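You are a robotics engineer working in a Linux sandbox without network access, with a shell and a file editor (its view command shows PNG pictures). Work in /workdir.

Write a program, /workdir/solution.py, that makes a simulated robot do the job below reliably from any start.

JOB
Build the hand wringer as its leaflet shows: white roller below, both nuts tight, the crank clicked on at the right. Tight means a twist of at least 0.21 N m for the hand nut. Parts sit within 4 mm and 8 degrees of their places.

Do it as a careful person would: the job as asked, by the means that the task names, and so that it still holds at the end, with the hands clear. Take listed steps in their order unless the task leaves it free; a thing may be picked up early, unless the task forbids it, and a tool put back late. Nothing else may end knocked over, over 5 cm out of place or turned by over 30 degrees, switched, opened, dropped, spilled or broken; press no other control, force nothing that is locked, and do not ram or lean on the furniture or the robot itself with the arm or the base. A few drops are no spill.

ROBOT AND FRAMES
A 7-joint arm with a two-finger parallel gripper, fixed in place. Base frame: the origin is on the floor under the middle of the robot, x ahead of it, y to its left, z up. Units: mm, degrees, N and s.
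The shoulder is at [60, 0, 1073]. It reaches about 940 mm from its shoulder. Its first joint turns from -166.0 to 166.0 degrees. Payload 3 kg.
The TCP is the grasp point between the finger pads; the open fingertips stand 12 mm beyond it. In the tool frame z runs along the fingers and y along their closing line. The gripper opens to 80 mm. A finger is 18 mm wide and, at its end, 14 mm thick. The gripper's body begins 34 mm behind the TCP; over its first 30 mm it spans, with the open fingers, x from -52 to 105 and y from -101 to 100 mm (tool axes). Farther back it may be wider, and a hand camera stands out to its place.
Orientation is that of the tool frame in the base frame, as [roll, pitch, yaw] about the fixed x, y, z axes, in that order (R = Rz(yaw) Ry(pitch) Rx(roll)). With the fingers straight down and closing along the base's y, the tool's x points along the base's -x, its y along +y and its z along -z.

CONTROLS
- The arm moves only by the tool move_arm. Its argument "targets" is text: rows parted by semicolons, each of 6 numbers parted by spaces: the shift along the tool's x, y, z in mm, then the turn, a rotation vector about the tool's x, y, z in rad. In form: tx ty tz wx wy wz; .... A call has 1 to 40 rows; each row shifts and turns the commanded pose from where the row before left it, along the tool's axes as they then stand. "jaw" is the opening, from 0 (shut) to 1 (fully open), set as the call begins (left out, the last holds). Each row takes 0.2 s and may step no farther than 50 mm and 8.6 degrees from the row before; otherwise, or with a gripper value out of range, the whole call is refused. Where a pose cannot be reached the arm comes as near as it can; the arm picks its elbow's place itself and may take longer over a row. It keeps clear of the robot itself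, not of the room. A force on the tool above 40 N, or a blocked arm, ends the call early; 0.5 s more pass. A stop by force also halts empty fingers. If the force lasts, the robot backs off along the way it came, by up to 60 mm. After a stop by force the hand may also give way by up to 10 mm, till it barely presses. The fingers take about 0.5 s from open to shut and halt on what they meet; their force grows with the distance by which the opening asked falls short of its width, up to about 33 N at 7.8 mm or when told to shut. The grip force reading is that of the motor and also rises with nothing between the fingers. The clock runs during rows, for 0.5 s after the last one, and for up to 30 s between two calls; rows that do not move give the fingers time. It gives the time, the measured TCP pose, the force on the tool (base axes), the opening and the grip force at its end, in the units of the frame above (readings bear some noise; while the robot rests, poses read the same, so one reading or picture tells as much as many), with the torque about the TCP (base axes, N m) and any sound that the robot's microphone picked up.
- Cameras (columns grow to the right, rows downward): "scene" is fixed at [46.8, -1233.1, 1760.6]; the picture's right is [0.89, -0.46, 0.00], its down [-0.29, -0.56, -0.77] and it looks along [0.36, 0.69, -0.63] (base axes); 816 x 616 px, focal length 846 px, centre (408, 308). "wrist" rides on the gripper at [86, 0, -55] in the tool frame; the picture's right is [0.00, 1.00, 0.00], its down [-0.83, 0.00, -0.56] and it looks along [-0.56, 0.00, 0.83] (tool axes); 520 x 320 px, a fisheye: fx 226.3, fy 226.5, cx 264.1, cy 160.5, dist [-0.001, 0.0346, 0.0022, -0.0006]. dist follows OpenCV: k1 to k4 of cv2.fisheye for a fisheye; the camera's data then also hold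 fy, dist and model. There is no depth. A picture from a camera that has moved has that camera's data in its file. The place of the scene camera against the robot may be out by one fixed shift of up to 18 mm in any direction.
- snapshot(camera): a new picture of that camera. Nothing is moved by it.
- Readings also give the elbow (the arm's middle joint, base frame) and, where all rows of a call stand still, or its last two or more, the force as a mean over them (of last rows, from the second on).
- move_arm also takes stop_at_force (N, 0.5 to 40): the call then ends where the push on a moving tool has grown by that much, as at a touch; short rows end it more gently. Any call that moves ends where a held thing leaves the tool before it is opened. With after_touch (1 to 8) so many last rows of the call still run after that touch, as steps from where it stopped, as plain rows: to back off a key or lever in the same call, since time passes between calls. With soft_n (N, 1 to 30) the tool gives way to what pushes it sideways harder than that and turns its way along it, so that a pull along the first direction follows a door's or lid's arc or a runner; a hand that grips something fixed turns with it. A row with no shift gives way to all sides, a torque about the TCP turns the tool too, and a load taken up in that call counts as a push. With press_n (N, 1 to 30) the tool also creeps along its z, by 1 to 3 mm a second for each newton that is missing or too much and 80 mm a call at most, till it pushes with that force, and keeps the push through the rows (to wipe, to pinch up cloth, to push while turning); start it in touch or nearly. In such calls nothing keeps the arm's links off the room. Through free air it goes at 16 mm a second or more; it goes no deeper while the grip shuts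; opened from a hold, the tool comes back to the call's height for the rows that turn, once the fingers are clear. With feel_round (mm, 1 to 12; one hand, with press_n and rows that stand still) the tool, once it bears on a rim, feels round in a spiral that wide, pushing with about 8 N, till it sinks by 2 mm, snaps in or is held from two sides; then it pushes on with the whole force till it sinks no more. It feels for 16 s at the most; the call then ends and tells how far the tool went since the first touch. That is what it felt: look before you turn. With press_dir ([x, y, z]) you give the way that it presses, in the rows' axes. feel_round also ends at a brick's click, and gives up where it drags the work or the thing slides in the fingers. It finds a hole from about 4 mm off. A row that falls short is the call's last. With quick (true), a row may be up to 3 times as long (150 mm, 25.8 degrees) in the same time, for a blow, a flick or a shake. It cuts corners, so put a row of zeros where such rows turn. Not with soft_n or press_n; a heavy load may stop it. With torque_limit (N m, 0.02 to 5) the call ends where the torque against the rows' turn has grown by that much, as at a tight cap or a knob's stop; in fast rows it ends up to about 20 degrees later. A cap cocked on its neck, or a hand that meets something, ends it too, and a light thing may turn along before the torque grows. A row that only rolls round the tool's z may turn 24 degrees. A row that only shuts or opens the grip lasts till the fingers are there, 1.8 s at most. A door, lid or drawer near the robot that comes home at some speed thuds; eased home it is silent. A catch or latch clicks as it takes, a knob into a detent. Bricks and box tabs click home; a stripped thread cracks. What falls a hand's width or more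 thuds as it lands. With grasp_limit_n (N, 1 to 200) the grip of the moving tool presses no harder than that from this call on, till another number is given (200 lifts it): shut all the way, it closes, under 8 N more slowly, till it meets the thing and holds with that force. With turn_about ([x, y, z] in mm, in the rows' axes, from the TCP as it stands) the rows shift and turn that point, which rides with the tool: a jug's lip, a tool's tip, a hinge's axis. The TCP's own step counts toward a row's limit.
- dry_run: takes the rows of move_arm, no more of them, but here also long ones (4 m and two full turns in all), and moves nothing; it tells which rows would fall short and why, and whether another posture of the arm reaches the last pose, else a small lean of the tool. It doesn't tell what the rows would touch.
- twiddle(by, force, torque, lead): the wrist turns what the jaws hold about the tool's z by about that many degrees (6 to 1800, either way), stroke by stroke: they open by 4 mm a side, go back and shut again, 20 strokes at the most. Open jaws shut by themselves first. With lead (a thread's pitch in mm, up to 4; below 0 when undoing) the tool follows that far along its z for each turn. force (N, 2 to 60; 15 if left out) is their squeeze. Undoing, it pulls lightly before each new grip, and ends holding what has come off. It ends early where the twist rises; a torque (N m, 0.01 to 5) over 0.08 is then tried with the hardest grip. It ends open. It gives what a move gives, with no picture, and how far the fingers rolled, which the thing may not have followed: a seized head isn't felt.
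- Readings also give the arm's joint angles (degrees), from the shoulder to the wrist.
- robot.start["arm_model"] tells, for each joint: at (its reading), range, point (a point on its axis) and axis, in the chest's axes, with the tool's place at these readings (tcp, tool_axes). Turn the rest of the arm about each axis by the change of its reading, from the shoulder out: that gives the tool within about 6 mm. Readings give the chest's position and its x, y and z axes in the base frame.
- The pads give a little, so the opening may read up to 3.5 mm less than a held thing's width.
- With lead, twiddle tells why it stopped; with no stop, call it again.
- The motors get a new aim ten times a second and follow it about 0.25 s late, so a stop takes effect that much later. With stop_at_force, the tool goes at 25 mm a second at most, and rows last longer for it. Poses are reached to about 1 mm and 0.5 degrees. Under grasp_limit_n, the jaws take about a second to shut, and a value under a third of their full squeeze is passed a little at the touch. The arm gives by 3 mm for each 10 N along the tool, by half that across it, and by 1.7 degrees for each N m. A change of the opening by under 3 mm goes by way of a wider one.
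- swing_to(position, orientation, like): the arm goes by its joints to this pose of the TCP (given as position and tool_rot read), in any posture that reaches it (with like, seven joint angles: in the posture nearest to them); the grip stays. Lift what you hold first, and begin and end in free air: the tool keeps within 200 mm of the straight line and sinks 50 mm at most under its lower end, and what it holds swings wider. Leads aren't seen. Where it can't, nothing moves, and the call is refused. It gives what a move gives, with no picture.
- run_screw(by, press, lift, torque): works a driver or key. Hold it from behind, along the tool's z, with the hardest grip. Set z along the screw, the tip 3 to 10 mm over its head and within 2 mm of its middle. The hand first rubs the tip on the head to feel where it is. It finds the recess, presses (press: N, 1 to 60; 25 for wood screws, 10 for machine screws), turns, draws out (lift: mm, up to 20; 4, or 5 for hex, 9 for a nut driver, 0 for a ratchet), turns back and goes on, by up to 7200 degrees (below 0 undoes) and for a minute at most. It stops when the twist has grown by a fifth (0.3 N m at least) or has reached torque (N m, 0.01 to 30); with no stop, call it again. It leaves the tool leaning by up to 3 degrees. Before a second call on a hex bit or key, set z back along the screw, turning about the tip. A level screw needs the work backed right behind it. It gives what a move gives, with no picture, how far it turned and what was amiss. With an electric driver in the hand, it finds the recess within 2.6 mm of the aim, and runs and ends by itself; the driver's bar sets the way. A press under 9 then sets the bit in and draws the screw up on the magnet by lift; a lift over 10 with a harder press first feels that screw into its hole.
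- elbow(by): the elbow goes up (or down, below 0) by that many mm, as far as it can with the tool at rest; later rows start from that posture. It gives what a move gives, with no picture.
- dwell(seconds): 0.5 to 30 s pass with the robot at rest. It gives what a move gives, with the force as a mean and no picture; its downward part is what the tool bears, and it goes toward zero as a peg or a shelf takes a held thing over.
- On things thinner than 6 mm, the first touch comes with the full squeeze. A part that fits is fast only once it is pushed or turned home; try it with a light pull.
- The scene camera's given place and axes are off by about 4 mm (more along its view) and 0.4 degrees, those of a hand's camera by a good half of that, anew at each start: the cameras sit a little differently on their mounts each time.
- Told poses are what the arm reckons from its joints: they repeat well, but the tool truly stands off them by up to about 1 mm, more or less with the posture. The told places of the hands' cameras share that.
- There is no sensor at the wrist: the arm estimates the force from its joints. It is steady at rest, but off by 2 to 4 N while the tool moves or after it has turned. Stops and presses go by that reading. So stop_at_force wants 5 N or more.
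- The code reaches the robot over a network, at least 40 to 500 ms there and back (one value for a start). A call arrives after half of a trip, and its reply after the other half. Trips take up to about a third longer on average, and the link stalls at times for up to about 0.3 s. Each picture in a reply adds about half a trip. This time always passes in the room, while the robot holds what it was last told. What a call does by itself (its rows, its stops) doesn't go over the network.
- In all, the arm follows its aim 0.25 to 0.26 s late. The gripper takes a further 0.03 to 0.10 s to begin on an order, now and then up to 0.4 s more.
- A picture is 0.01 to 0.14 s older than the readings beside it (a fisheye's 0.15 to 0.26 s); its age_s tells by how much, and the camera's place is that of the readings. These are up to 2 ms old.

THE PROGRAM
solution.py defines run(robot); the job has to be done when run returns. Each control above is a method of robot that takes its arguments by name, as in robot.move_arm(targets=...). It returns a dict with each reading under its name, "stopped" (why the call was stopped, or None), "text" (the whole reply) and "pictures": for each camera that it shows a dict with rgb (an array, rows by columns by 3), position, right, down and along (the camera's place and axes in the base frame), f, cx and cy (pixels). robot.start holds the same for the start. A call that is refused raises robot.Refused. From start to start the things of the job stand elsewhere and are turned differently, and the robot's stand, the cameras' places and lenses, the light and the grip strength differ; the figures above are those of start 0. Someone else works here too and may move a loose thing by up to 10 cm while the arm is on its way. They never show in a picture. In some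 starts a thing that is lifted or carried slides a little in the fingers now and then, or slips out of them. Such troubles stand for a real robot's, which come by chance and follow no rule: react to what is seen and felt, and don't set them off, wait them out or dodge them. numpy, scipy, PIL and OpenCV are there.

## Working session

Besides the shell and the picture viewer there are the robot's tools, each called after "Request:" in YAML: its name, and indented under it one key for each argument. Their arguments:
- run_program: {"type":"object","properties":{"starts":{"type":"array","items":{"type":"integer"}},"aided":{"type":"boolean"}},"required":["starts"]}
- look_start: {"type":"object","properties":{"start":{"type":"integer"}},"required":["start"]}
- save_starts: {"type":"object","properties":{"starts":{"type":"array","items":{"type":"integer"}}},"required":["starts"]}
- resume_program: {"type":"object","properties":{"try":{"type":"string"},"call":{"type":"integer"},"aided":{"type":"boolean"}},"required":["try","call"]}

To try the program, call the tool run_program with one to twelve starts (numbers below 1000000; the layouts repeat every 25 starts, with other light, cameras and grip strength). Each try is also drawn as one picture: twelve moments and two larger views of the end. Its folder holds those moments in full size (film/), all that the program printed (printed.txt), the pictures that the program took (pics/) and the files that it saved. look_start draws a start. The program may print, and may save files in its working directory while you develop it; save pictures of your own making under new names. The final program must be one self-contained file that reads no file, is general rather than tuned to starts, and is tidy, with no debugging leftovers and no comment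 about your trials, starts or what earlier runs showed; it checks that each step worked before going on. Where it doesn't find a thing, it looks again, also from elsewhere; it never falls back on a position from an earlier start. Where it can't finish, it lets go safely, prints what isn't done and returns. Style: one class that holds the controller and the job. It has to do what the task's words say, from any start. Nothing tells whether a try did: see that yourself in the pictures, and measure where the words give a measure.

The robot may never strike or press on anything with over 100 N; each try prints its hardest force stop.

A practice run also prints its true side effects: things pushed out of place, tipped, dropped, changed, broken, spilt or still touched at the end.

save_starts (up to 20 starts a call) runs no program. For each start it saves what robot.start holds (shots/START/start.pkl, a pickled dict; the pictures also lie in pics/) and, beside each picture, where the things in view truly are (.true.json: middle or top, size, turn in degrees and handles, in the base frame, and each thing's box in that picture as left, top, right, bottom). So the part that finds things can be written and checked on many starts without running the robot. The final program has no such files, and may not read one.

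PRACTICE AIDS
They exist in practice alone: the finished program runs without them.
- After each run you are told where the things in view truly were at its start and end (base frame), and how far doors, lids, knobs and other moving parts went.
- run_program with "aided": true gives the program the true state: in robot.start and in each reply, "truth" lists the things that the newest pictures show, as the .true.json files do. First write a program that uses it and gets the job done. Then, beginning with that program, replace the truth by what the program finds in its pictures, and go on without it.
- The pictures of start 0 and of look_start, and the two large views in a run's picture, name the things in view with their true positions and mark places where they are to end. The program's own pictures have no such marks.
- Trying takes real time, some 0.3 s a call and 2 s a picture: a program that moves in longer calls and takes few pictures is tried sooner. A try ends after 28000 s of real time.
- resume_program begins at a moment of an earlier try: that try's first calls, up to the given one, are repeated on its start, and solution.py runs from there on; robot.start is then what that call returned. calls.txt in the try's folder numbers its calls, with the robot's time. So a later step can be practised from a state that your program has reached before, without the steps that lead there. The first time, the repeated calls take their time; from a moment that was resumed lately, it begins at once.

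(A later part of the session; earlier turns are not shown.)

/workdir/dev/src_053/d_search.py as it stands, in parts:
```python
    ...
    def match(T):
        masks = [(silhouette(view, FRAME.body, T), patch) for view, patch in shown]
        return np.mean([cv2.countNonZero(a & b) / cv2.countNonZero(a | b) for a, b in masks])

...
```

View /workdir/v/sn.png

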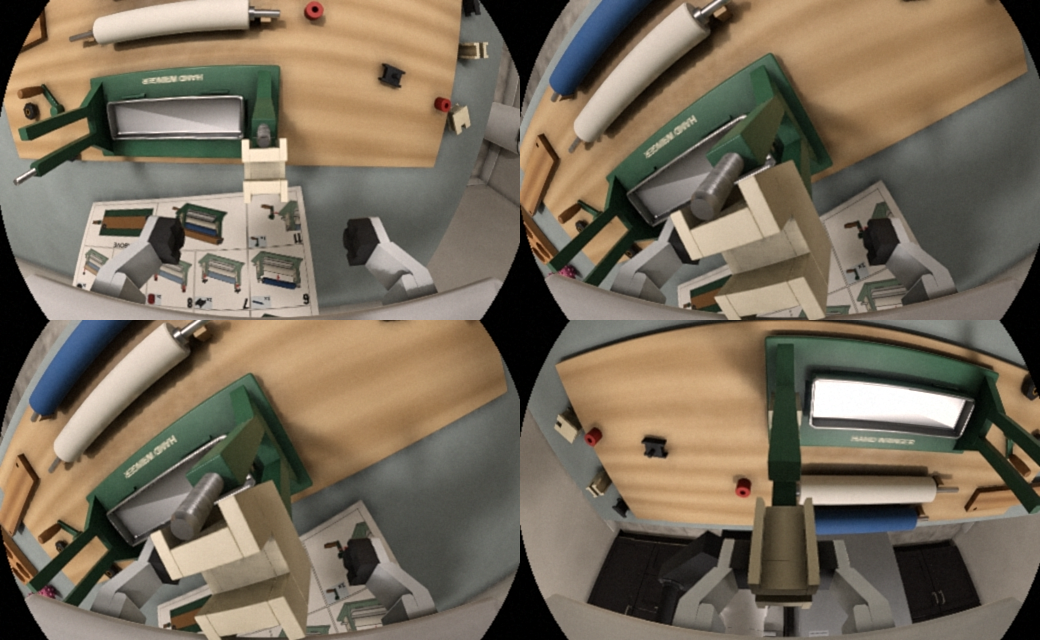

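```bash
cd /workdir; cat src/e_motion.py src/f_find.py
```

```text
from d_search import *  # BUILD


HOVER = 45.0


class Trouble(Exception):
    """A step did not go as planned."""


class Lost(Trouble):
    """The held part has fallen."""


class Upset(Trouble):
    """The frame may have been moved."""


class Barred(Trouble):
    """There is no clear way to a pose."""


class Wringer:
    """The controller and the job."""

    def __init__(self, robot):
        self.robot = robot
        self.arm = read_arm(robot.start)
        self.clicked = False
        self.note(robot.start)
        self.aim = self.tool
        self.told_mount = inv(self.tool) @ camera_pose(robot.start["pictures"]["wrist"])
        self.mount = self.told_mount.copy()
        self.frame = self.board = self.card = self.wood = self.held = None
        self.loose, self.built, self.hints, self.mirages, self.failed_grips, self.drags = [], {}, {}, [], [], []

    # ------------------------------------------------------------ moving

    def note(self, reply):
        self.reply = reply
        self.tool = pose(reply["position"], Rotation.from_euler("xyz", reply["tool_rot"], degrees=True).as_matrix())
        self.joints, self.force = np.array(reply["joint angles"]), np.array(reply["contact_force"])
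        self.width = reply["width"]
        for sound in re.findall("snap|click|pop", str(reply.get("heard"))):
            self.clicked = sound != "pop"
        return reply["stopped"]

    def move(self, *targets, speed=150.0, rest=0, opening=None, **options):
        """Straight lines through the poses, then rows of rest. Gives the reason for a stop, if any."""
        rows, here = [], self.aim
        for target in targets:
            distance, degrees = gap(here, target)
            count = int(max(distance / (0.2 * speed), degrees / 7.5)) + 1
            path = [between(here, target, k / count) for k in range(count + 1)]
            rows += [untwist(inv(a) @ b) for a, b in zip(path, path[1:])]
            here = target
        rows += [np.zeros(6)] * rest
        if opening is not None:
            options["jaw"] = float(np.clip(opening / 80, 0, 1))
        for first in range(0, len(rows), 40):
            text = "; ".join(" ".join(f"{value:.5f}" for value in row) for row in rows[first:first + 40])
            if self.note(self.robot.move_arm(targets=text, **options)):
                break
        self.settle(here)
        return self.reply["stopped"]

    def settle(self, aim):
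        """Keeps track of the commanded pose, and notices when the held part is gone."""
        distance, degrees = gap(aim, self.tool)
        self.aim = aim if distance < 1.3 and degrees < 0.7 and not self.reply["stopped"] else self.tool
        if self.held and self.width < self.held.width - 5:
            held, self.held = self.held, None
            self.hint(held.kind, apply(self.tool @ held.in_hand, held.kind.spot))
            raise Lost(f"the {held.kind.name} slipped out of the fingers")

    def in_tool(self, direction):
        return (direction @ self.tool[:3, :3]).round(3).tolist()

    def parts(self, without=None):
        return [part for part in self.loose + list(self.built.values()) if part is not without]

    def card_crates(self):
        return moved(self.frame, [BEHIND]) if self.card is None else moved(self.card, CARD.crates)

    def obstacles(self, without=None, floor=True):
        column = moved(pose(self.arm.points[1]), [crate(-100, 100, -100, 100, -400, 100)])
        return np.concatenate([column, moved(self.board, BOARD.crates[0 if floor else 2:]), moved(self.frame, FRAME.crates),
                               self.card_crates()] + [moved(part.pose, part.kind.crates) for part in self.parts(without)])

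    def clearance(self, tools, opening, load=None, without=None, joints=None, floor=True):
        """Room round the hand at each tool pose. load is what it holds, as crates in the tool frame."""
        own = hand_crates(opening) if load is None else np.concatenate([hand_crates(opening), load])
        movers = moved(np.reshape(tools, (-1, 4, 4)), own)
        if joints is not None:
            movers = np.concatenate([movers, forearm_crates(*forward(self.arm, joints)[1:])], 1)
        fixed = self.obstacles(without, floor)
        return np.concatenate([separation(movers[k:k + 100], fixed) for k in range(0, len(movers), 100)])

    def load(self):
        return moved(self.held.in_hand, self.held.kind.crates) if self.held else None

    def way_out(self, tool, joints):
        """The nearest pose, straight up or straight back from this one, with room to swing; and its posture."""
        best = (-np.inf, tool, joints)
        for way in (EZ, -tool[:3, 2]):
            tools = np.array([pose(length * way) @ tool for length in range(0, 280, 10)])
            path, miss = solve(self.arm, tools, joints, 25)
            room = self.clearance(tools, self.width, self.load(), joints=path)
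            room[(miss > 1) | (leeway(self.arm, path) < 1)] = -1
            k = np.argmax(np.minimum(room, 18))
            if k == 0 and room[0] >= 18:
                return tool, joints
            worth = min(room[1:k + 1].min(initial=room[k]), 4) + 0.1 * min(room[k], 18) - 0.01 * k
            if worth > best[0]:
                best = worth, tools[k], path[k]
        return best[1:]

    def bends(self, ends):
        """Postures between two others that take a load round the front of the frame rather than across the work."""
        start, stop = apply(inv(self.frame), forward(self.arm, ends)[0][:, :3, 3])
        if not any(min(start[0], stop[0]) + 50 < s * POST_X < max(start[0], stop[0]) - 50 for s in SIDES):
            return []
        corners = np.array([(np.clip(x, -180, 180), -95, z) for x, _, z in (start, stop)])
        lengths = np.linalg.norm(np.diff([start, *corners, stop], axis=0), axis=1).cumsum()
        seeds = ends[0] + np.outer(lengths[:2] / lengths[1], ends[1] - ends[0])
        tools = forward(self.arm, seeds)[0]
        tools[:, :3, 3] = apply(self.frame, corners)
        joints, miss = solve(self.arm, tools, seeds, 25, spare=4)
        return joints[miss < 10]

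    def route(self, goal):
        """Postures that lead from here to the goal posture, no higher than it takes to pass clear of everything."""
        ends = np.array([self.joints, goal])
        tools = forward(self.arm, ends)[0]
        best = None
        for height in self.board[2, 3] + np.array([-100, 90, 130, 180, 230, 270, 310, 350, 400]):
            raised = tools.copy()
            raised[:, 2, 3] = np.maximum(tools[:, 2, 3], height)
            middle = solve(self.arm, raised, ends, 25, spare=4)[0]
            low = tools[:, 2, 3] < height - 5
            stops = [ends[0], *middle[:1][low[:1]], *(self.bends(middle) if self.held else ()), *middle[1:][low[1:]], ends[1]]
            path = np.concatenate([np.linspace(a, b, int(np.abs((b - a) * [1, 1, 1, 1, .4, .4, .3]).max() / 1.5) + 3)
                                   for a, b in zip(stops, stops[1:])])
            along = forward(self.arm, path)[0]
            room = self.clearance(along, self.width, self.load(), joints=path)
            away = np.linalg.norm(along[:, None, :3, 3] - tools[:, :3, 3], axis=2)
            spare = (room - np.minimum(25, (room[[0, -1]] - 3 + 0.06 * away).min(1))).min()
            if best is None or spare > best[0] + 0.5:
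                best = spare, stops, room.min() - min(room[0], room[-1], 7)
            if spare >= 0:
                return stops
        if best[2] < -1:
            raise Barred("there is no clear way for the arm")
        return best[1]

    def travel(self, target, goal=None):
        """Goes to a pose: straight out of and into tight places, and by the joints through the free air between."""
        if goal is None:
            (goal,), (room,) = postures(self.arm, target)
            if room < 0:
                raise Trouble("a pose is out of reach")
        out = self.way_out(self.aim, self.joints)[0]
        if gap(out, self.aim)[0] > 1 and self.move(out, speed=120):
            raise Upset(f"the arm met something ({self.reply['stopped']})")
        gate, goal = self.way_out(target, goal)
        stops = self.route(goal)
        legs = [np.linspace(a, b, int(np.abs((b - a) * [1, 1, 1, 1, 1, 1, .4]).max() / 50) + 1, endpoint=False)
                for a, b in zip(stops, stops[1:])]
        stops = [*np.concatenate(legs), goal]
        for start, stop in zip(stops, stops[1:]):
            self.swing(start, stop, gate if stop is goal else None)
        if gap(gate, target)[0] > 1 and self.move(target, speed=100):
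            raise Upset(f"the arm met something ({self.reply['stopped']})")

    def swing(self, start, stop, target=None):
        """Goes evenly from one posture to another. Rows keep the hand on that way, as swing_to may take one of its own;
        it only serves to set the posture, and the exact target if there is one, right at the end."""
        tools = forward(self.arm, np.linspace(start, stop, 11))[0]
        count = int(10 * np.max([np.divide(gap(a, b), (45, 7)) for a, b in zip(tools, tools[1:])])) + 1
        shares = np.minimum(np.arange(0.5, count + 1) / count, 1)
        stopped = self.move(*forward(self.arm, start + np.outer(shares, stop - start))[0], speed=245)
        if re.search("force|block", str(stopped)):
            raise Upset(f"the arm met something ({stopped})")
        if np.abs(self.joints - stop).max() > 8 or gap(self.tool, tools[-1])[0] > 5: LOG("   POSTURE from", start, "wanted", stop, "got", self.joints, *gap(self.tool, tools[-1]), stopped)  # DEV
        if target is None and not stopped and np.abs(self.joints - stop).max() < 10:
            return
        target = tools[-1] if target is None else target
        angles = Rotation.from_matrix(target[:3, :3]).as_euler("xyz", degrees=True)
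        try:
            stopped = self.note(self.robot.swing_to(position=target[:3, 3].tolist(), orientation=angles.tolist(),
                                                    like=stop.tolist()))
            self.settle(target)
        except self.robot.Refused:
            stopped = self.move(target)
        if stopped or gap(self.tool, target)[0] > 12:
            raise Upset(f"the arm did not get there ({stopped})")

    # ------------------------------------------------------------ looking

    def look(self):
        """A picture of the hand camera, once the arm has come to rest."""
        time.sleep(0.35)
        picture = self.robot.snapshot(camera="wrist")["pictures"]["wrist"]
        self.tool = camera_pose(picture) @ inv(self.told_mount)
        view = make_view(picture, self.tool @ self.mount, self.tool, self.width)
        view.index = KEEP(picture, view)  # DEV
        if self.wood is not None:
            view.wood[1:] = self.wood[1:]
            balance(view, self.board).wood[1:] = self.wood[1:]
        return view

    def look_at(self, point, distance, facing=None, unlike=None, lean=0.0):
        """Takes a picture of a point from that far. facing is the wanted heading of the view, unlike one to avoid;
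        lean tips the camera toward looking straight down."""
        outward = unit((point - self.arm.points[1]) * [1, 1, 0])
        tools, cost = [], []
        choices = itertools.product(range(0, 360, 15), (0, -12, 12, 24, 36), {lean, lean / 2, 0.0}, (0, 50))
        for yaw, tilt, pitch, farther in choices:
            T = turn(np.cross(outward, EZ), tilt) @ turn(EZ, yaw) @ aimed(-EZ, -EX) @ turn(EY, pitch)
            tools.append(pose(point - apply(T @ self.mount, (distance + farther) * unit([0, -0.1, 1]))) @ T)
            off = lambda other: abs((yaw - other + 180) % 360 - 180)
            cost.append(abs(tilt) + abs(pitch - lean) + 2.5 * farther + (0 if facing is None else off(facing))
                        + (0 if unlike is None else 2 * max(0, 80 - off(unlike))))
        tools, cost = np.array(tools), np.array(cost)
        for body, T in self.screens(point)[:-1 if self.held else None]:
            here = apply(inv(T), point)
            if not inside(body, here + 3 * np.r_[np.eye(3), -np.eye(3)]).any():
                cost += 150 * blocked(body, here, (inv(T) @ tools @ self.mount)[:, :3, 3], 1)
        joints, room = postures(self.arm, tools)
        good = np.flatnonzero(room > 4)
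        if len(good):
            good = good[self.clearance(tools[good], self.width, self.load(), joints=joints[good]) > 18]
        cost += 0.08 * np.abs(joints - self.joints).max(1) + np.maximum(0, 20 - room) + (20 - joints[:, 5]).clip(0, 20)
        for best in good[cost[good].argsort()][:20:4]:
            with contextlib.suppress(Barred):
                self.travel(tools[best], joints[best])
                return self.look()
        if distance > 500:
            raise Trouble("a place cannot be looked at")
        return self.look_at(point, distance + 100, facing, unlike, lean)

    def screens(self, near, without=None):
        """The solids that may hide something at this point."""
        things = [(FRAME.body, self.frame)] + [
            (part.kind.body, part.pose) for part in self.parts(without)
            if np.linalg.norm(part.pose[:2, 3] - near[:2]) < 70 + part.kind.size[0] / 2]
        return things + ([(self.held.kind.body, self.tool @ self.held.in_hand)] if self.held else [])

    def find_workplace(self):
        """Finds the frame, first roughly, then by its edges, which also tells how the hand camera sits."""
        scene = self.robot.start["pictures"]["scene"]
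        views = [make_view(scene, camera_pose(scene))]
        home, shoulder = self.tool, pose(self.arm.points[1])
        for sweep in (0, 40, -40, 80, -80, None):
            frame, match = find_frame(views[-1:])
            if match > 0.55:
                self.place_frame(shift(z=30) @ frame)
                views.append(self.look_at(self.frame[:3, 3], 430, heading(self.frame[:3, 1]), lean=20))
                frame, match = find_frame(views[-1:])
                if match > 0.7:
                    break
            if sweep is None:
                raise Trouble("the frame is nowhere to be seen")
            target = shoulder @ turn(EZ, sweep - heading(home[:3, 3] - shoulder[:3, 3])) @ inv(shoulder) @ shift(z=100) @ home
            self.swing(self.joints, postures(self.arm, target @ turn(EY, 30))[0][0])
            views.append(self.look())
        self.place_frame(frame)
        self.place_frame(fit(FRAME.body, self.frame, views[-1:], (10, 10, 10, 0.01, 0.01, 5), (8, 6, 4, 3, 2)))
        LOG("rough frame", frame, match, self.frame)  # DEV
        ahead, views = heading(self.frame[:3, 1]), views[-1:]
        for s, side, lean in ((-1, 75, 0), (-1, -75, 0), (1, -75, 24), (1, 75, 0)):
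            views.append(self.look_at(apply(self.frame, (s * POST_X, 0, 150)), 175, ahead + side, lean=lean))
        readings = [calibrate(rough, self.told_mount, views) for rough in (self.frame, find_frame(views)[0])]
        LOG("calibrations", np.array([reading[0] for reading in readings]))  # DEV
        match, frame, self.mount = max(readings, key=lambda reading: reading[0])
        if match < 0.62:
            raise Trouble("the frame does not look as it should")
        self.place_frame(frame)
        for view in views:
            view.eye = view.tool @ self.mount
        self.wood = balance(views[0], self.board).wood
        LOG("frame", self.frame, "mount", inv(self.told_mount) @ self.mount, sharpness(FRAME, self.frame, views), self.wood)  # DEV
        self.card = find_card(self.frame, [balance(view, self.board) for view in views])
        LOG("card", None if self.card is None else inv(self.frame) @ self.card)  # DEV
        return views[0]

    def place_frame(self, frame):
        away = np.dot(frame[:3, 1], frame[:3, 3] - self.arm.points[1]) > 0
        self.frame = frame if away else frame @ turn(EZ, 180)
        self.board = self.frame @ BOARD_AT

    def missing(self, sort):
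        known = self.parts() + ([self.held] if self.held else [])
        return sum(step.kind is sort for step in LEAFLET) - sum(part.kind is sort for part in known)

    def is_loose(self, part):
        return any(part is other for other in self.loose)

    def collect(self, sort, views, near=None):
        """Adds the parts of a sort that the views show and that are not known yet. Gives the doubtful places."""
        def free(point):
            taken = np.concatenate([moved(part.pose, part.kind.crates) for part in self.parts()] + [self.card_crates()])
            return separation(moved(pose(point), [[crate(-1, 1, -1, 1, -1, 1)]]), taken)[0] > 0

        found, wanted = [], self.missing(sort)
        for place, yaw in likely_places(sort, self.board, views, 6 if sort.long else 20, near) if wanted else ():
            point = apply(self.board, np.r_[place, ground(place) + 8])
            if free(point):
                found.append(recognise(sort, self.board, views, place, yaw, self.screens(point)))
                if not sort.long and sum(part.score > 0.3 for part in found) > wanted:
                    break
        if wanted and sort.long and near and len(views) > 1:
            known = [(FRAME.body, self.frame), (BOARD.body, self.board), (CARD.body, self.card)][:2 + (self.card is not None)]
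            known += [(part.kind.body, part.pose) for part in self.parts()]
            found.append(leaning(sort, views, near[0], known, self.screens(near[0])))
            core = apply(found[-1].pose, sort.core)
            found[-1].score *= 0.85 * np.mean([in_sight(view, core) for view in views])
        LOG("collect", sort.name, wanted, np.array([part.score for part in found]))  # DEV
        for part in sorted(found, key=lambda part: -part.score):
            if self.missing(sort) and part.score > 0.2 and free(apply(part.pose, sort.spot)):
                doubts = sum(np.linalg.norm(point - part.pose[:3, 3]) < 15
                             for name, point in self.mirages if name == sort.name)
                if part.score > 0.2 + 0.04 * doubts:
                    self.loose.append(part)
                    SEEN("found", part, best_views(views, part.pose[:3, 3], (), 2))  # DEV
        return [apply(part.pose, sort.spot) for part in found[:8] if part.score > 0.1 and free(apply(part.pose, sort.spot))]

    def survey(self, views=(), twist_by=0):
        """Looks the whole board over for the loose parts, and then closely at what may be a missing one."""
        views = list(views)
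        for x, y, side in ((330, 5, 30), (400, -15, -40), (0, -85, 0), (-300, -95, 40), (-400, -35, -30), (-340, 115, 0)):
            facing = heading(self.board[:3, 1]) + side + twist_by
            views.append(self.look_at(apply(self.board, (x, y, 10)), 270, facing, lean=24))
        self.board = fit(BOARD.body, self.board, views, (2, 2, 0.01, 0.01, 0.01, 0.5))
        self.loose = []
        doubtful = [(sort, self.collect(sort, views)) for sort in KINDS]
        for sort, points in doubtful:
            for point in points[:self.missing(sort) + 1]:
                if self.missing(sort):
                    self.look_round(sort, point, 170)

    def refit(self, part, views):
        """A new reading of a lying part, starting from where it was."""
        spread = (4, 4, 2, 4, 4, 8) if part.tipped else (4, 4, 0.7, 0.3, 0.3, 8)
        screens = self.screens(part.pose[:3, 3], part)
        T = fit(part.kind.body, part.pose, views, spread, (5, 3, 2, 1.5), screens)
        return Record(kind=part.kind, pose=T, tipped=part.tipped, score=rating(part.kind, T, views, screens))

    def read_anew(self, part, views):
        """Takes the better of two readings: the old pose refitted, or a fresh search of the place.
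        Tells whether the last view bears it out."""
        on_board, screens = inv(self.board) @ part.pose, self.screens(part.pose[:3, 3], part)
        kept = by_its_ends(self.refit(part, views), views, screens)
        fresh = recognise(part.kind, self.board, views, apply(on_board, part.kind.spot)[:2],
                          heading(on_board[:3, 0]) if part.kind.long else None, screens, part.pose[2, 2] < 0)
        SEEN("kept", kept, views)  # DEV
        if fresh.score > 1.1 * kept.score:
            fresh.pose = min((fresh.pose @ same for same in part.kind.alike), key=lambda T: gap(T, part.pose)[1])
            SEEN("fresh", fresh, views)  # DEV
            kept = fresh
        vars(part).update(vars(by_its_face(kept, views, screens)))
        LOG("   last view", rating(part.kind, part.pose, views[-1:], screens), "truth off", OFF(part.kind, part.pose, self.frame))  # DEV
        return part.score > 0.15 and rating(part.kind, part.pose, views[-1:], screens) > 0.12

    def review(self, view, point, but=None):
        """Checks the loose parts round a point against a new view, and looks for those that are no longer there."""
        for part in list(self.loose):
            core = apply(part.pose, part.kind.core)
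            shown = in_sight(view, core, self.screens(part.pose[:3, 3], part)).mean()
            if part is but or np.linalg.norm(core - point, axis=1).min() > 120 or shown < (0.4 if part.kind.long else 0.8):
                continue
            now = self.refit(part, [view])
            if now.score < 0.14:
                SEEN("gone", now, [view])  # DEV
                self.forget(part)
                self.collect(part.kind, [view], (part.pose[:3, 3], 160))
                self.mirages.append((part.kind.name, part.pose[:3, 3]))
            elif gap(now.pose, part.pose)[0] > 4:
                SEEN("shifted", now, [view])  # DEV
                part.pose = now.pose

    def forget(self, part):
        self.loose = [other for other in self.loose if other is not part]
        self.hints[part.kind.name] = [(part.pose[:3, 3], 250)]

    def hint(self, sort, point, distance=250):
        """Notes where to look first for a part of this sort."""
        self.hints.setdefault(sort.name, []).append((point, distance))

    def follow_hint(self, sort):
        while self.missing(sort) and self.hints.get(sort.name):
            point, distance = self.hints[sort.name].pop()
            for doubtful in self.look_round(sort, point, distance)[:2]:
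                if self.missing(sort) and distance > 200:
                    self.look_round(sort, doubtful, 170)

    def look_round(self, sort, point, distance):
        """Looks for a part round a point, from a second side too if need be. Gives the doubtful places."""
        point, wanted = np.r_[point[:2], self.board[2, 3]], self.missing(sort)
        if self.width < 78:
            self.move(rest=1, opening=80)
        views = [self.look_at(point, distance + 50 * sort.long, lean=18)]
        if not sort.long:
            self.collect(sort, views, (point, 40))
        if self.missing(sort) < wanted:
            return []
        views.append(self.look_at(point, distance + 50 * sort.long, unlike=heading(-views[0].tool[:3, 0]), lean=12))
        return self.collect(sort, views, (point, distance))

    def lying(self, sort):
        """The loose parts of a sort. If none is known, looks where one should be and then everywhere."""
        for other in KINDS:
            self.follow_hint(other)
        for twist_by in (-60, 60, None):
            parts = [part for part in self.loose if part.kind is sort]
            if parts:
                return parts
            if twist_by is None:
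                raise Trouble(f"no {sort.name} is to be found")
            self.survey(twist_by=twist_by)
            self.hint(sort, apply(self.frame, twist_by * EX))
            self.follow_hint(sort)
```

```bash
cd /workdir; ./lh 054_start504 . 190 | grep -v POSTURE | awk '/MARK crank/{f=1} f' | grep -v 'move_  \[.*w 79\|move_  \[.*w 80' | head -70
```

```text
== MARK crank call 885 cpu 272
   c886 t1736 move_ jaw=1.00 [125.0 20.3 227.4] F [-2.90 -1.20 -0.60] w 80.00 {'mean force': [-2.8, 1.17, -0.52],
   c892 t1745 move_ jaw=0.50 [339.5 -161.1 124.7] F [-2.33 -2.33 -3.10] w 40.00 {'mean force': [-3.28, 0.01, -3.08],
   c893 t1748 move_  [296.2 -122.3 61.9] F [0.28 -1.84 -0.50] w 40.00 
   c895 t1750 move_  [295.5 -121.4 51.2] F [0.78 -1.63 -0.10] w 40.00 
 #161 kept crank [311.9 -146.1 -0.02 -0.02 0.03 -76.5] score 0.53 pics [153, 154]
   last view 0.51 truth off [0.02 0.05 -0.48]
plan 60.20 grip [-0.00 -0.00 16.7 -180.0 -40.0 20.0] skew [0.00 0.00 0.00] open 40 direct True change 0.29 0.03
   c897 t1754 move_ stop_at_force=10 [312.0 -147.0 17.2] F [-0.28 0.57 -1.20] w 40.00 
   c898 t1756 move_ jaw=0.00 [311.9 -146.9 17.2] F [-0.35 0.50 -1.00] w 21.40 g 36.90 {'mean force': [-0.01, 0.66, -1.04],
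   c899 t1757 move_  [308.1 -140.9 59.0] F [-0.50 0.78 -0.70] w 21.40 
 #162 held crank [307.8 -140.1 41.5 0.09 -0.23 -76.2] score 0.65 pics [155]
   slide [-0.37 -0.18 0.20 0.24 0.43 -0.25] [0.65 0.65 0.59 0.43] truth off [0.08 0.41 0.29]
   c901 t1759 move_  [307.0 -141.4 129.7] F [0.92 1.34 -1.90] w 21.40 
   c902 t1762 move_  [244.3 -95.6 88.6] F [-0.07 2.19 -0.50] w 21.40 
   c904 t1766 move_  [205.1 -2.32 130.5] F [-3.47 4.31 1.00] w 21.40 
   c906 t1769 move_  [205.6 -2.38 82.9] F [-4.10 3.53 -0.50] w 21.40 
   c908 t1770 move_  [197.6 0.02 76.8] F [-3.33 4.45 -0.70] w 21.40 
 #163 held crank [180.6 -0.79 77.2 137.4 89.8 137.6] score 0.39 pics [156]
   slide [-0.10 0.03 -0.07 -0.01 -0.09 -0.05] [0.39 0.39 0.29 0.38] truth off [-0.63 -0.48 1.67]
 #164 frame frame [-0.70 -0.61 0.17 0.00 -0.00 -0.02] score 0.43 L679 pics [156]
   c910 t1772 move_  [189.5 -0.42 76.7] F [-2.83 3.67 -1.00] w 21.40 
== MARK lined call 910 cpu 275
   c911 t1774 move_ stop_at_force=6 [176.6 0.42 76.9] F [1.27 0.14 -1.00] w 21.40 
DROP crank [159.0 0.15 77.9 151.5 89.8 151.8]
   c912 t1775 move_ jaw=0.37 [176.7 0.35 77.1] F [1.27 0.00 0.30] w 29.50 {'mean force': [0.95, -0.62, 0.0],
== MARK dropped call 912 cpu 275
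   c913 t1777 move_ jaw=1.00 [176.6 0.28 76.9] F [1.41 0.14 0.70] w 79.70 {'mean force': [0.96, -0.85, 0.55],
 #165 frame frame [-0.66 0.10 0.23 -0.00 -0.00 0.00] score 0.51 L898 pics [157]
 #166 built crank [160.4 -0.23 76.5 -115.5 88.6 -114.3] score 0.31 pics [157]
  truth crank [185.9 -0.11 48.1] 94 155.00 [751.0, 832.0]
 #167 frame frame [1.02 0.07 0.19 0.00 -0.00 -0.02] score 0.39 L2431 pics [157, 158]
 #168 built crank [158.5 -0.43 76.3 -150.2 88.7 -149.9] score 0.29 pics [157, 158]
  truth crank [184.9 -0.10 47.9] 94 155.00 [751.0, 832.0]
 #169 frame frame [0.10 0.07 0.17 0.00 -0.00 0.01] score 0.38 L3433 pics [157, 158, 159]
 #170 built crank [158.2 -0.34 76.0 -138.5 88.0 -137.8] score 0.33 pics [157, 158, 159]
  truth crank [184.8 -0.19 47.8] 94 155.00 [751.0, 832.0]
TROUBLE the crank is not seen in its place
collect crank 1 []
collect crank 1 []
collect crank 1 []
collect crank 1 [0.12]
collect crank 1 []
collect crank 1 [0.09 0.12 0.11]
collect crank 1 []
collect crank 1 []
collect blue roller 0 []
collect white roller 0 []
collect drain pan 0 []
collect buffer 0 []
collect crank 1 [0.00]
collect bearing block 0 []
collect pressure pad 0 []
collect hand nut 0 []
collect top beam 0 []
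collect crank 1 []
collect crank 1 []
collect blue roller 0 []
collect white roller 0 []
collect drain pan 0 []
collect buffer 0 []
collect crank 1 [0.23 0.00]
 #171 found crank [227.3 66.6 10.3 -86.0 3.48 160.6] score 0.23 pics [177, 178]
collect bearing block 0 []
collect pressure pad 0 []
collect hand nut 0 []
collect top beam 0 []
 #172 gone crank [225.3 66.8 10.3 -86.0 3.48 161.2] score 0.01 pics [182]
collect crank 1 [0.20]
 #173 found crank [194.6 -28.0 10.2 86.0 3.48 -176.8] score 0.20 pics [182]
```

```bash
cd /workdir; cat > dev/slips.py <<'E'
import glob,re,sys
n=0
for d in sorted(glob.glob('/workdir/runs/*')):
    try: L=open(d+'/log.txt').read().split('\n')
    except: continue
    for i,l in enumerate(L):
        if 'left the tool' in l or 'leaves the tool' in l or ('stopped' in l and re.search('slip|left the|no longer',l)):
            # previous grasp
            j=i
            while j>0 and 'jaw=0.00' not in L[j]: j-=1
            t=lambda s:int(re.search(r' t(\d+) ',s).group(1))
            k=[x for x in L[j:i+3] if ' held ' in x]
            nm=re.search(r'held ([a-z ]+) \[',k[0]).group(1) if k else '?'
            try: print(d[-12:],nm,'dt',t(l)-t(L[j]),re.search(r'\[[-0-9. ]+\] F',l).group(0), re.search(r'(move_|swing) [^\[]*',l).group(0)); n+=1
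            except Exception as e: pass
print(n)
E
python dev/slips.py | tail -80
```

```text
s/010_start4 buffer dt 6 [-235.5 -55.9 231.5] F swing  
/018_start17 crank dt 6 [283.4 -151.6 88.5] F swing  
/018_start17 crank dt 5 [281.2 -118.9 92.9] F swing  
s/019_start3 crank dt 48 [439.6 -21.9 249.3] F swing  
s/019_start8 bearing block dt 5 [-163.5 -82.1 240.1] F swing  
s/020_start0 top beam dt 3 [443.0 -36.7 59.9] F swing  
s/020_start0 crank dt 5 [273.5 -72.3 89.4] F swing  
/021_start13 hand nut dt 6 [289.0 10.4 89.3] F swing  
/021_start13 hand nut dt 7 [306.7 -12.4 89.1] F swing  
/021_start18 pressure pad dt 9 [-131.6 -4.13 230.5] F swing  
/021_start19 bearing block dt 8 [-142.8 -4.25 270.3] F swing  
/021_start19 pressure pad dt 5 [-281.8 -67.5 230.7] F swing  
/021_start28 crank dt 6 [277.9 -0.34 83.7] F swing  
/021_start29 pressure pad dt 8 [-126.8 -0.43 230.0] F swing  
/021_start29 buffer dt 7 [-133.8 -9.13 230.6] F swing  
023_start121 white roller dt 3 [6.70 -128.8 271.6] F swing  
023_start121 pressure pad dt 5 [-398.9 -95.2 53.9] F swing  
023_start121 hand nut dt 2 [236.6 38.4 61.4] F swing  
024_start100 hand nut dt 11 [-319.4 39.2 229.6] F swing  
024_start100 hand nut dt 9 [-155.6 -4.02 230.9] F swing  
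024_start100 crank dt 7 [277.0 -72.1 90.5] F swing  
/024_start29 white roller dt 4 [6.20 -130.5 270.0] F swing  
/024_start29 pressure pad dt 6 [-230.8 -18.5 230.8] F swing  
035_start402 buffer dt 5 [-288.5 -166.4 231.6] F move_  Traceback (most recent call last):
  File "/workdir/dev/slips.py", line 13, in <module>
    nm=re.search(r'held ([a-z ]+) \[',k[0]).group(1) if k else '?'
       ^^^^^^^^^^^^^^^^^^^^^^^^^^^^^^^^^^^^^^^^^^
AttributeError: 'NoneType' object has no attribute 'group'
```

```bash
cd /workdir; cat > dev/slips.py <<'E'
import glob,re,sys
n=0
for d in sorted(glob.glob('/workdir/runs/*')):
    try: L=open(d+'/log.txt').read().split('\n')
    except: continue
    held=None
    for i,l in enumerate(L):
        m=re.match(r'\s+c(\d+) t(\d+) (\S+) (.*?)\[([-0-9. ]+)\] F .* w ([0-9.]+)',l)
        if not m: continue
        t=int(m.group(2)); w=float(m.group(6))
        if 'jaw=0.00' in l and w>5 and 'grasp_limit' not in l: held=(t,w); continue
        if 'jaw=' in l or m.group(3).startswith('twid'): held=None; continue
        if held and w<held[1]-5:
            k=[re.search(r' held ([a-z ]+) \[',x) for x in L[max(0,i-30):i+1]]; k=[x.group(1) for x in k if x]
            tr=[x for x in L[i:i+4] if x.startswith('TROUBLE')]
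            print(d[-12:],k[-1:] ,'dt',t-held[0],m.group(5),m.group(3),m.group(4),tr[0][8:40] if tr else ''); n+=1; held=None
print(n)
E
python dev/slips.py | tail -70
```

```text
s/010_start4 ['buffer'] dt 6 -235.5 -55.9 231.5 swing   
s/010_start8 ['bearing block'] dt 3 -235.2 -242.2 230.1 swing   
/018_start17 ['crank'] dt 6 283.4 -151.6 88.5 swing   the crank slipped out of the fin
/018_start17 ['crank'] dt 5 281.2 -118.9 92.9 swing   the crank slipped out of the fin
s/019_start3 ['bearing block'] dt 4 -241.9 -51.2 271.0 swing   the bearing block slipped out of
s/019_start3 ['crank'] dt 48 439.6 -21.9 249.3 swing   the crank slipped out of the fin
s/019_start3 ['crank'] dt 2 557.6 -29.8 64.1 move_   the crank slipped out of the fin
s/019_start8 ['bearing block'] dt 5 -163.5 -82.1 240.1 swing   the bearing block slipped out of
s/020_start0 ['top beam'] dt 3 443.0 -36.7 59.9 swing   the top beam slipped out of the 
s/020_start0 ['hand nut'] dt 1 -319.6 36.4 58.7 move_   the hand nut slipped out of the 
s/020_start0 ['crank'] dt 5 273.5 -72.3 89.4 swing   the crank slipped out of the fin
/021_start13 ['hand nut'] dt 6 289.0 10.4 89.3 swing   the hand nut slipped out of the 
/021_start13 ['hand nut'] dt 2 279.5 21.8 58.7 move_   the hand nut slipped out of the 
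/021_start13 ['hand nut'] dt 7 306.7 -12.4 89.1 swing   the hand nut slipped out of the 
/021_start18 ['pressure pad'] dt 9 -131.6 -4.13 230.5 swing   
/021_start18 ['top beam'] dt 1 198.6 57.4 59.0 move_   the hand nut slipped out of the 
/021_start19 ['bearing block'] dt 8 -142.8 -4.25 270.3 swing   
/021_start19 ['pressure pad'] dt 5 -281.8 -67.5 230.7 swing   the pressure pad slipped out of 
/021_start28 ['white roller'] dt 3 2.79 -130.3 270.5 swing   the white roller slipped out of 
/021_start28 ['crank'] dt 6 277.9 -0.34 83.7 swing   
/021_start28 [] dt 1 226.5 -5.72 60.7 move_   the crank slipped out of the fin
/021_start29 ['pressure pad'] dt 8 -126.8 -0.43 230.0 swing   
/021_start29 ['buffer'] dt 7 -133.8 -9.13 230.6 swing   
023_start109 ['bearing block'] dt 1 -298.9 -131.8 72.3 move_   the bearing block slipped out of
023_start121 ['white roller'] dt 3 6.70 -128.8 271.6 swing   the white roller slipped out of 
023_start121 ['pressure pad'] dt 5 -398.9 -95.2 53.9 swing   the pressure pad slipped out of 
023_start121 ['hand nut'] dt 2 236.6 38.4 61.4 swing   the hand nut slipped out of the 
024_start100 ['hand nut'] dt 11 -319.4 39.2 229.6 swing   the hand nut slipped out of the 
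024_start100 ['hand nut'] dt 9 -155.6 -4.02 230.9 swing   the hand nut slipped out of the 
024_start100 ['crank'] dt 7 277.0 -72.1 90.5 swing   the crank slipped out of the fin
/024_start29 ['drain pan'] dt 1 -186.5 -168.7 72.3 move_   the bearing block slipped out of
/024_start29 ['white roller'] dt 4 6.20 -130.5 270.0 swing   the white roller slipped out of 
/024_start29 ['pressure pad'] dt 6 -230.8 -18.5 230.8 swing   the pressure pad slipped out of 
035_start402 ['buffer'] dt 5 -288.5 -166.4 231.6 move_   the buffer slipped out of the fi
035_start420 ['white roller'] dt 1 -318.3 -231.8 72.0 move_   the bearing block slipped out of
040_start420 [] dt 2 -254.5 0.05 61.1 move_   the drain pan slipped out of the
045_start420 [] dt 2 -357.3 -1.76 62.3 move_   the drain pan slipped out of the
054_start510 ['top beam'] dt 1 -320.0 -84.6 59.1 move_   the top beam slipped out of the 
38
```

```bash
cd /workdir; ./lh 054_start510 . 190 | grep -v POSTURE | awk '/DROP (left|right) hand nut/{f=1} f' | grep -v 'move_  \[' | grep -v 'jaw=1.00' | head -60; cat runs/054_start510/printed.txt | head -30
```

```text
DROP left hand nut [270.8 -108.6 217.6 -0.36 -0.89 14.7]
   c662 t1119 move_ jaw=0.50 [270.1 -108.8 231.7] F [-0.14 1.13 -0.80] w 40.10 {'mean force': [0.78, 0.9, -0.72], 'heard': 'thud'} 
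== MARK dropped call 662 cpu 277
TROUBLE TEST left hand nut
collect hand nut 1 [0.17]
collect hand nut 1 [0.18 0.26 0.17 0.05]
 #130 found hand nut [132.1 -310.8 2.37 90.0 -0.00 -144.3] score 0.26 pics [133]
   c673 t1138 move_ jaw=0.62 [297.4 -10.0 90.1] F [-0.57 0.14 0.10] w 50.00  
 #131 kept hand nut [318.0 -27.8 -0.47 0.01 0.01 16.1] score 0.35 pics [134, 135]
   last view 0.31 truth off [0.21 0.22 -0.82]
plan 0.10 grip [0.00 0.00 14.0 180.0 0.00 45.0] skew [0.00 0.00 0.00] open 50 direct True change 0.63 0.78
   c677 t1147 move_ stop_at_force=10 [318.1 -27.9 13.3] F [1.56 -0.71 0.70] w 50.00  
   c678 t1149 move_ jaw=0.00 [317.9 -27.8 13.2] F [1.41 -1.27 0.70] w 31.50 g 38.20  
 #132 held hand nut [318.2 -28.2 44.9 0.79 -0.70 15.9] score 0.37 pics [136]
   slide [0.06 -0.01 0.30 -0.00 1.11 -0.00] [0.37 0.37 0.32 0.37] truth off [0.70 -0.20 0.22]
 #133 held hand nut [-124.8 -20.8 199.0 -0.11 -0.00 -0.16] score 0.39 pics [137]
   slide [0.12 -0.02 -0.08 0.00 -0.01 -0.00] [0.39 0.39 0.39 0.22] truth off [0.34 -0.72 0.26]
 #134 frame frame [0.34 0.01 -0.01 0.00 -0.00 0.01] score 0.34 L420 pics [137]
== MARK lined call 690 cpu 284
   c691 t1166 move_ stop_at_force=7 [-125.3 -20.4 193.4] F [0.14 -0.28 0.10] w 31.50 {'stopped': "stopped in row 4: touch"
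offset [-0.14 0.28 7.55]
offset [-0.14 0.28 7.55]
offset [-0.14 0.28 7.55]
   c692 t1167 move_ jaw=0.52 [-125.3 -20.4 193.4] F [0.21 -0.07 -0.00] w 41.50  
 #135 frame frame [0.18 -0.33 -0.00 0.00 -0.00 0.02] score 0.36 L309 pics [138]
 #136 built hand nut [-125.0 -20.2 179.8 0.13 0.00 0.59] score 0.28 pics [138]
  truth hand nut [-125.6 -19.6 188.3] 0 46.00 [922.0, 939.0]
   c696 t1171 move_ jaw=0.57 [-125.4 -20.4 230.7] F [-0.49 1.34 -1.50] w 46.10  
   c700 t1178 move_ stop_at_force=10 [-125.1 -20.5 195.1] F [0.99 -0.43 1.80] w 46.10  
   c701 t1243 twidd by=1080 lead=1.25 torque=0.21 [-125.7 -20.2 190.1] F [1.34 -4.60 6.40] w 48.60 {'mean force': [-2.3, -4.18, 6.31], 'fingers rolled': 1040.0, 'strokes': 7} 
   c702 t1244 move_ jaw=0.75 [-126.1 -20.1 215.2] F [2.76 -4.74 4.50] w 59.70  
 #137 frame frame [0.13 -0.29 0.00 -0.00 -0.00 0.00] score 0.43 L707 pics [139]
 #138 built hand nut [-125.0 -20.4 175.1 0.00 0.02 36.0] score 0.33 pics [139]
  truth hand nut [-125.0 -20.0 184.2] 0 85.00 [919.0, 936.0]
   c704 t1246 move_ jaw=0.57 [-126.2 -19.8 215.0] F [2.90 -4.88 4.50] w 45.70  
   c710 t1258 move_ stop_at_force=10 [-124.8 -20.2 189.8] F [0.49 -1.49 0.80] w 45.70  
   c711 t1322 twidd by=1075 lead=1.25 torque=0.21 [-125.3 -20.2 186.7] F [2.68 -5.24 4.50] w 50.50 {'mean force': [-1.9, -5.57, 4.54], 'fingers rolled': 1040.0, 'strokes': 7} 
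   c712 t1323 move_ jaw=0.75 [-125.1 -20.4 211.8] F [3.11 -3.82 4.40] w 60.50  
 #139 frame frame [-0.12 -0.04 -0.01 -0.00 -0.00 0.02] score 0.44 L715 pics [140]
 #140 built hand nut [-125.2 -20.7 171.7 0.04 0.13 18.4] score 0.31 pics [140]
  truth hand nut [-125.6 -20.7 181.3] 0 125.00 [915.0, 932.0]
   c714 t1325 move_ jaw=0.57 [-125.0 -20.3 211.8] F [3.04 -4.04 4.50] w 46.60  
   c720 t1337 move_ stop_at_force=10 [-125.1 -20.2 186.5] F [-2.26 -2.12 -0.60] w 46.60  
   torques [-0.10 -0.11 0.07 -0.12 -0.13 -0.12]
   c727 t1344 move_ jaw=0.00 [-124.8 -20.4 186.1] F [-0.85 -2.40 -0.00] w 31.60 g 37.20  
   torques [-0.16 -0.13 0.00 -0.14 -0.14 -0.10 -0.21 -0.15 -0.07 -0.17 -0.17 -0.04]
twist 0.07 -0.09
   c740 t1356 move_ jaw=0.57 [-125.6 -20.6 186.7] F [-1.63 -4.03 0.50] w 46.60  
   torques [-0.20 -0.05 -0.08 -0.18 -0.14 -0.21]
   c748 t1366 move_ jaw=0.00 [-125.1 -20.5 186.7] F [-2.62 -1.20 -0.20] w 31.50 g 38.30  
   torques [-0.16 -0.13 -0.16 -0.10 -0.05 0.03 -0.15 0.27 0.26 0.31 0.49]
twist 0.54 -0.14
   c760 t1376 move_ jaw=0.57 [-125.5 -20.9 186.5] F [-2.41 -3.54 2.30] w 45.60  
== MARK right hand nut call 761 cpu 285
 #141 gone hand nut [131.5 -309.6 2.40 90.0 -0.00 -144.9] score 0.00 pics [141]
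collect hand nut 1 [0.22 0.22]
 #142 found hand nut [148.7 -271.7 4.60 61.3 0.04 -180.0] score 0.22 pics [141]
 #143 gone hand nut [149.0 -271.9 4.61 60.9 0.03 179.9] score 0.06 pics [142]
collect hand nut 1 [0.13 0.10]
collect hand nut 1 [0.11]
Trying again: TEST left lower block.
Trying again: TEST right upper block.
Trying again: there is no clear way for the arm.
Trying again: TEST left pressure pad.
Trying again: TEST right pressure pad.
Trying again: TEST right buffer.
Trying again: TEST top beam.
Trying again: a pose is out of reach.
Trying again: the top beam slipped out of the fingers.
Trying again: TEST left hand nut.
Trying again: the hand nut could not be picked up the right way.
Trying again: the hand nut could not be picked up the right way.
Trying again: no hand nut is to be found.
Trying again: no hand nut is to be found.
Trying again: no hand nut is to be found.
Stopped: no hand nut is to be found. Not done: right hand nut, crank.
```

```bash
cd /workdir; ./lh 054_start510 . 190 | grep -v POSTURE | awk '/MARK right hand nut/{f=1} f' | grep -E 'hand nut|plan|drag|TROUBLE|last view' | grep -v 'collect' | head -50; cd dev; python sn.py 054_start510 p132 p133 p141 p142
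```

```text
== MARK right hand nut call 761 cpu 285
 #141 gone hand nut [131.5 -309.6 2.40 90.0 -0.00 -144.9] score 0.00 pics [141]
 #142 found hand nut [148.7 -271.7 4.60 61.3 0.04 -180.0] score 0.22 pics [141]
 #143 gone hand nut [149.0 -271.9 4.61 60.9 0.03 179.9] score 0.06 pics [142]
 #144 found hand nut [-48.2 -283.1 2.37 90.0 0.01 -11.8] score 0.24 pics [144]
 #145 gone hand nut [-47.1 -282.8 2.37 90.0 0.01 -13.6] score 0.02 pics [145]
 #146 found hand nut [-105.1 -310.8 2.43 90.0 0.00 -126.4] score 0.24 pics [145]
 #147 gone hand nut [-104.5 -312.4 2.43 90.0 0.00 -127.4] score 0.01 pics [146]
 #150 found hand nut [165.9 -301.0 2.38 90.0 -0.00 -146.3] score 0.24 pics [164]
 #151 gone hand nut [165.4 -301.7 2.37 90.0 0.00 -145.4] score 0.00 pics [169]
 #152 found hand nut [212.4 -272.7 6.61 61.8 -0.13 179.9] score 0.22 pics [169]
 #153 gone hand nut [212.0 -272.2 6.57 61.5 -0.08 179.7] score 0.05 pics [170]
 #154 found hand nut [-1.11 -283.7 2.29 90.0 0.01 -11.1] score 0.24 pics [172]
 #155 gone hand nut [-0.69 -283.1 2.29 90.0 0.01 -8.92] score 0.01 pics [173]
 #156 found hand nut [-59.5 -311.0 2.42 90.0 -0.00 -134.1] score 0.20 pics [173]
 #157 gone hand nut [-60.3 -310.6 2.41 90.0 -0.00 -134.6] score 0.00 pics [174]
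 #159 found hand nut [-260.5 103.3 10.5 66.6 -0.00 -0.07] score 0.24 pics [187, 188]
 #160 gone hand nut [-260.2 102.4 10.4 64.4 0.04 0.22] score 0.05 pics [189]
 #162 found hand nut [-148.3 103.5 10.5 66.6 -0.51 -0.27] score 0.26 pics [202, 203]
 #163 gone hand nut [-149.2 101.6 10.5 66.0 -0.59 0.21] score 0.04 pics [204]
 #165 found hand nut [-133.5 103.8 10.6 66.9 0.31 0.28] score 0.26 pics [221, 222]
 #166 gone hand nut [-133.6 100.8 10.5 66.4 0.22 -0.22] score 0.02 pics [223]
 #168 found hand nut [267.8 -113.8 -0.05 0.00 -0.00 0.25] score 0.23 pics [236]
 #169 kept hand nut [267.6 -113.3 -0.11 0.00 -0.00 3.28] score 0.14 pics [237, 238]
 #170 fresh hand nut [267.7 -113.4 -0.23 0.00 0.00 -29.6] score 0.16 pics [237, 238]
   last view 0.07 truth off [1.83 4.20 2.90]
 #171 gone hand nut [267.9 -113.2 -0.21 0.00 0.00 -29.3] score 0.07 pics [238]
plan 0.03 grip [0.00 -0.00 14.0 180.0 0.00 45.0] skew [0.00 0.00 0.00] open 50 direct True change 0.45 29.88
TROUBLE the hand nut could not be picked up the right way
 #172 found hand nut [142.2 -305.0 2.43 90.0 0.00 -144.8] score 0.28 pics [240]
 #173 gone hand nut [141.3 -304.5 2.43 90.0 0.00 -145.9] score 0.00 pics [241]
 #174 found hand nut [176.2 -271.3 4.36 62.9 -0.16 -179.8] score 0.25 pics [241]
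 #175 gone hand nut [176.5 -270.9 4.40 63.3 -0.19 179.2] score 0.06 pics [242]
 #176 found hand nut [-30.5 -282.5 2.34 90.0 0.01 -11.4] score 0.21 pics [244]
 #177 gone hand nut [-29.8 -282.3 2.35 90.0 0.01 -10.3] score 0.02 pics [245]
 #179 found hand nut [-195.2 103.3 10.7 66.6 -0.24 -0.11] score 0.23 pics [260, 261]
 #180 gone hand nut [-194.8 102.4 10.6 65.4 -0.28 0.31] score 0.05 pics [262]
 #183 found hand nut [148.3 -312.2 2.36 90.0 0.01 -146.3] score 0.27 pics [282]
 #184 gone hand nut [148.2 -312.6 2.36 90.0 0.01 -147.0] score 0.00 pics [287]
 #185 found hand nut [-95.1 -293.5 2.38 90.0 0.01 -14.2] score 0.29 pics [289]
 #186 gone hand nut [-94.6 -294.6 2.38 90.0 0.01 -16.7] score 0.01 pics [290]
 #187 found hand nut [-78.7 -322.5 2.39 90.0 -0.00 134.8] score 0.20 pics [291]
 #188 gone hand nut [-78.2 -323.5 2.38 90.0 -0.01 134.4] score 0.00 pics [292]
 #190 found hand nut [73.9 102.9 7.71 66.7 -3.13 1.40] score 0.22 pics [307, 308]
 #191 gone hand nut [73.6 100.9 7.60 66.7 -3.10 0.94] score 0.04 pics [309]
 #194 found hand nut [166.3 -300.5 2.35 90.0 0.01 -146.3] score 0.25 pics [331]
 #195 gone hand nut [165.3 -301.2 2.34 90.0 0.01 -147.5] score 0.00 pics [336]
 #196 found hand nut [-33.1 -285.5 2.35 90.0 0.00 -10.9] score 0.29 pics [337]
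 #197 gone hand nut [-31.9 -286.0 2.35 90.0 0.01 -13.4] score 0.01 pics [339]
 #200 found hand nut [-68.9 -289.8 2.34 90.0 -0.00 60.2] score 0.24 pics [360, 361]
```

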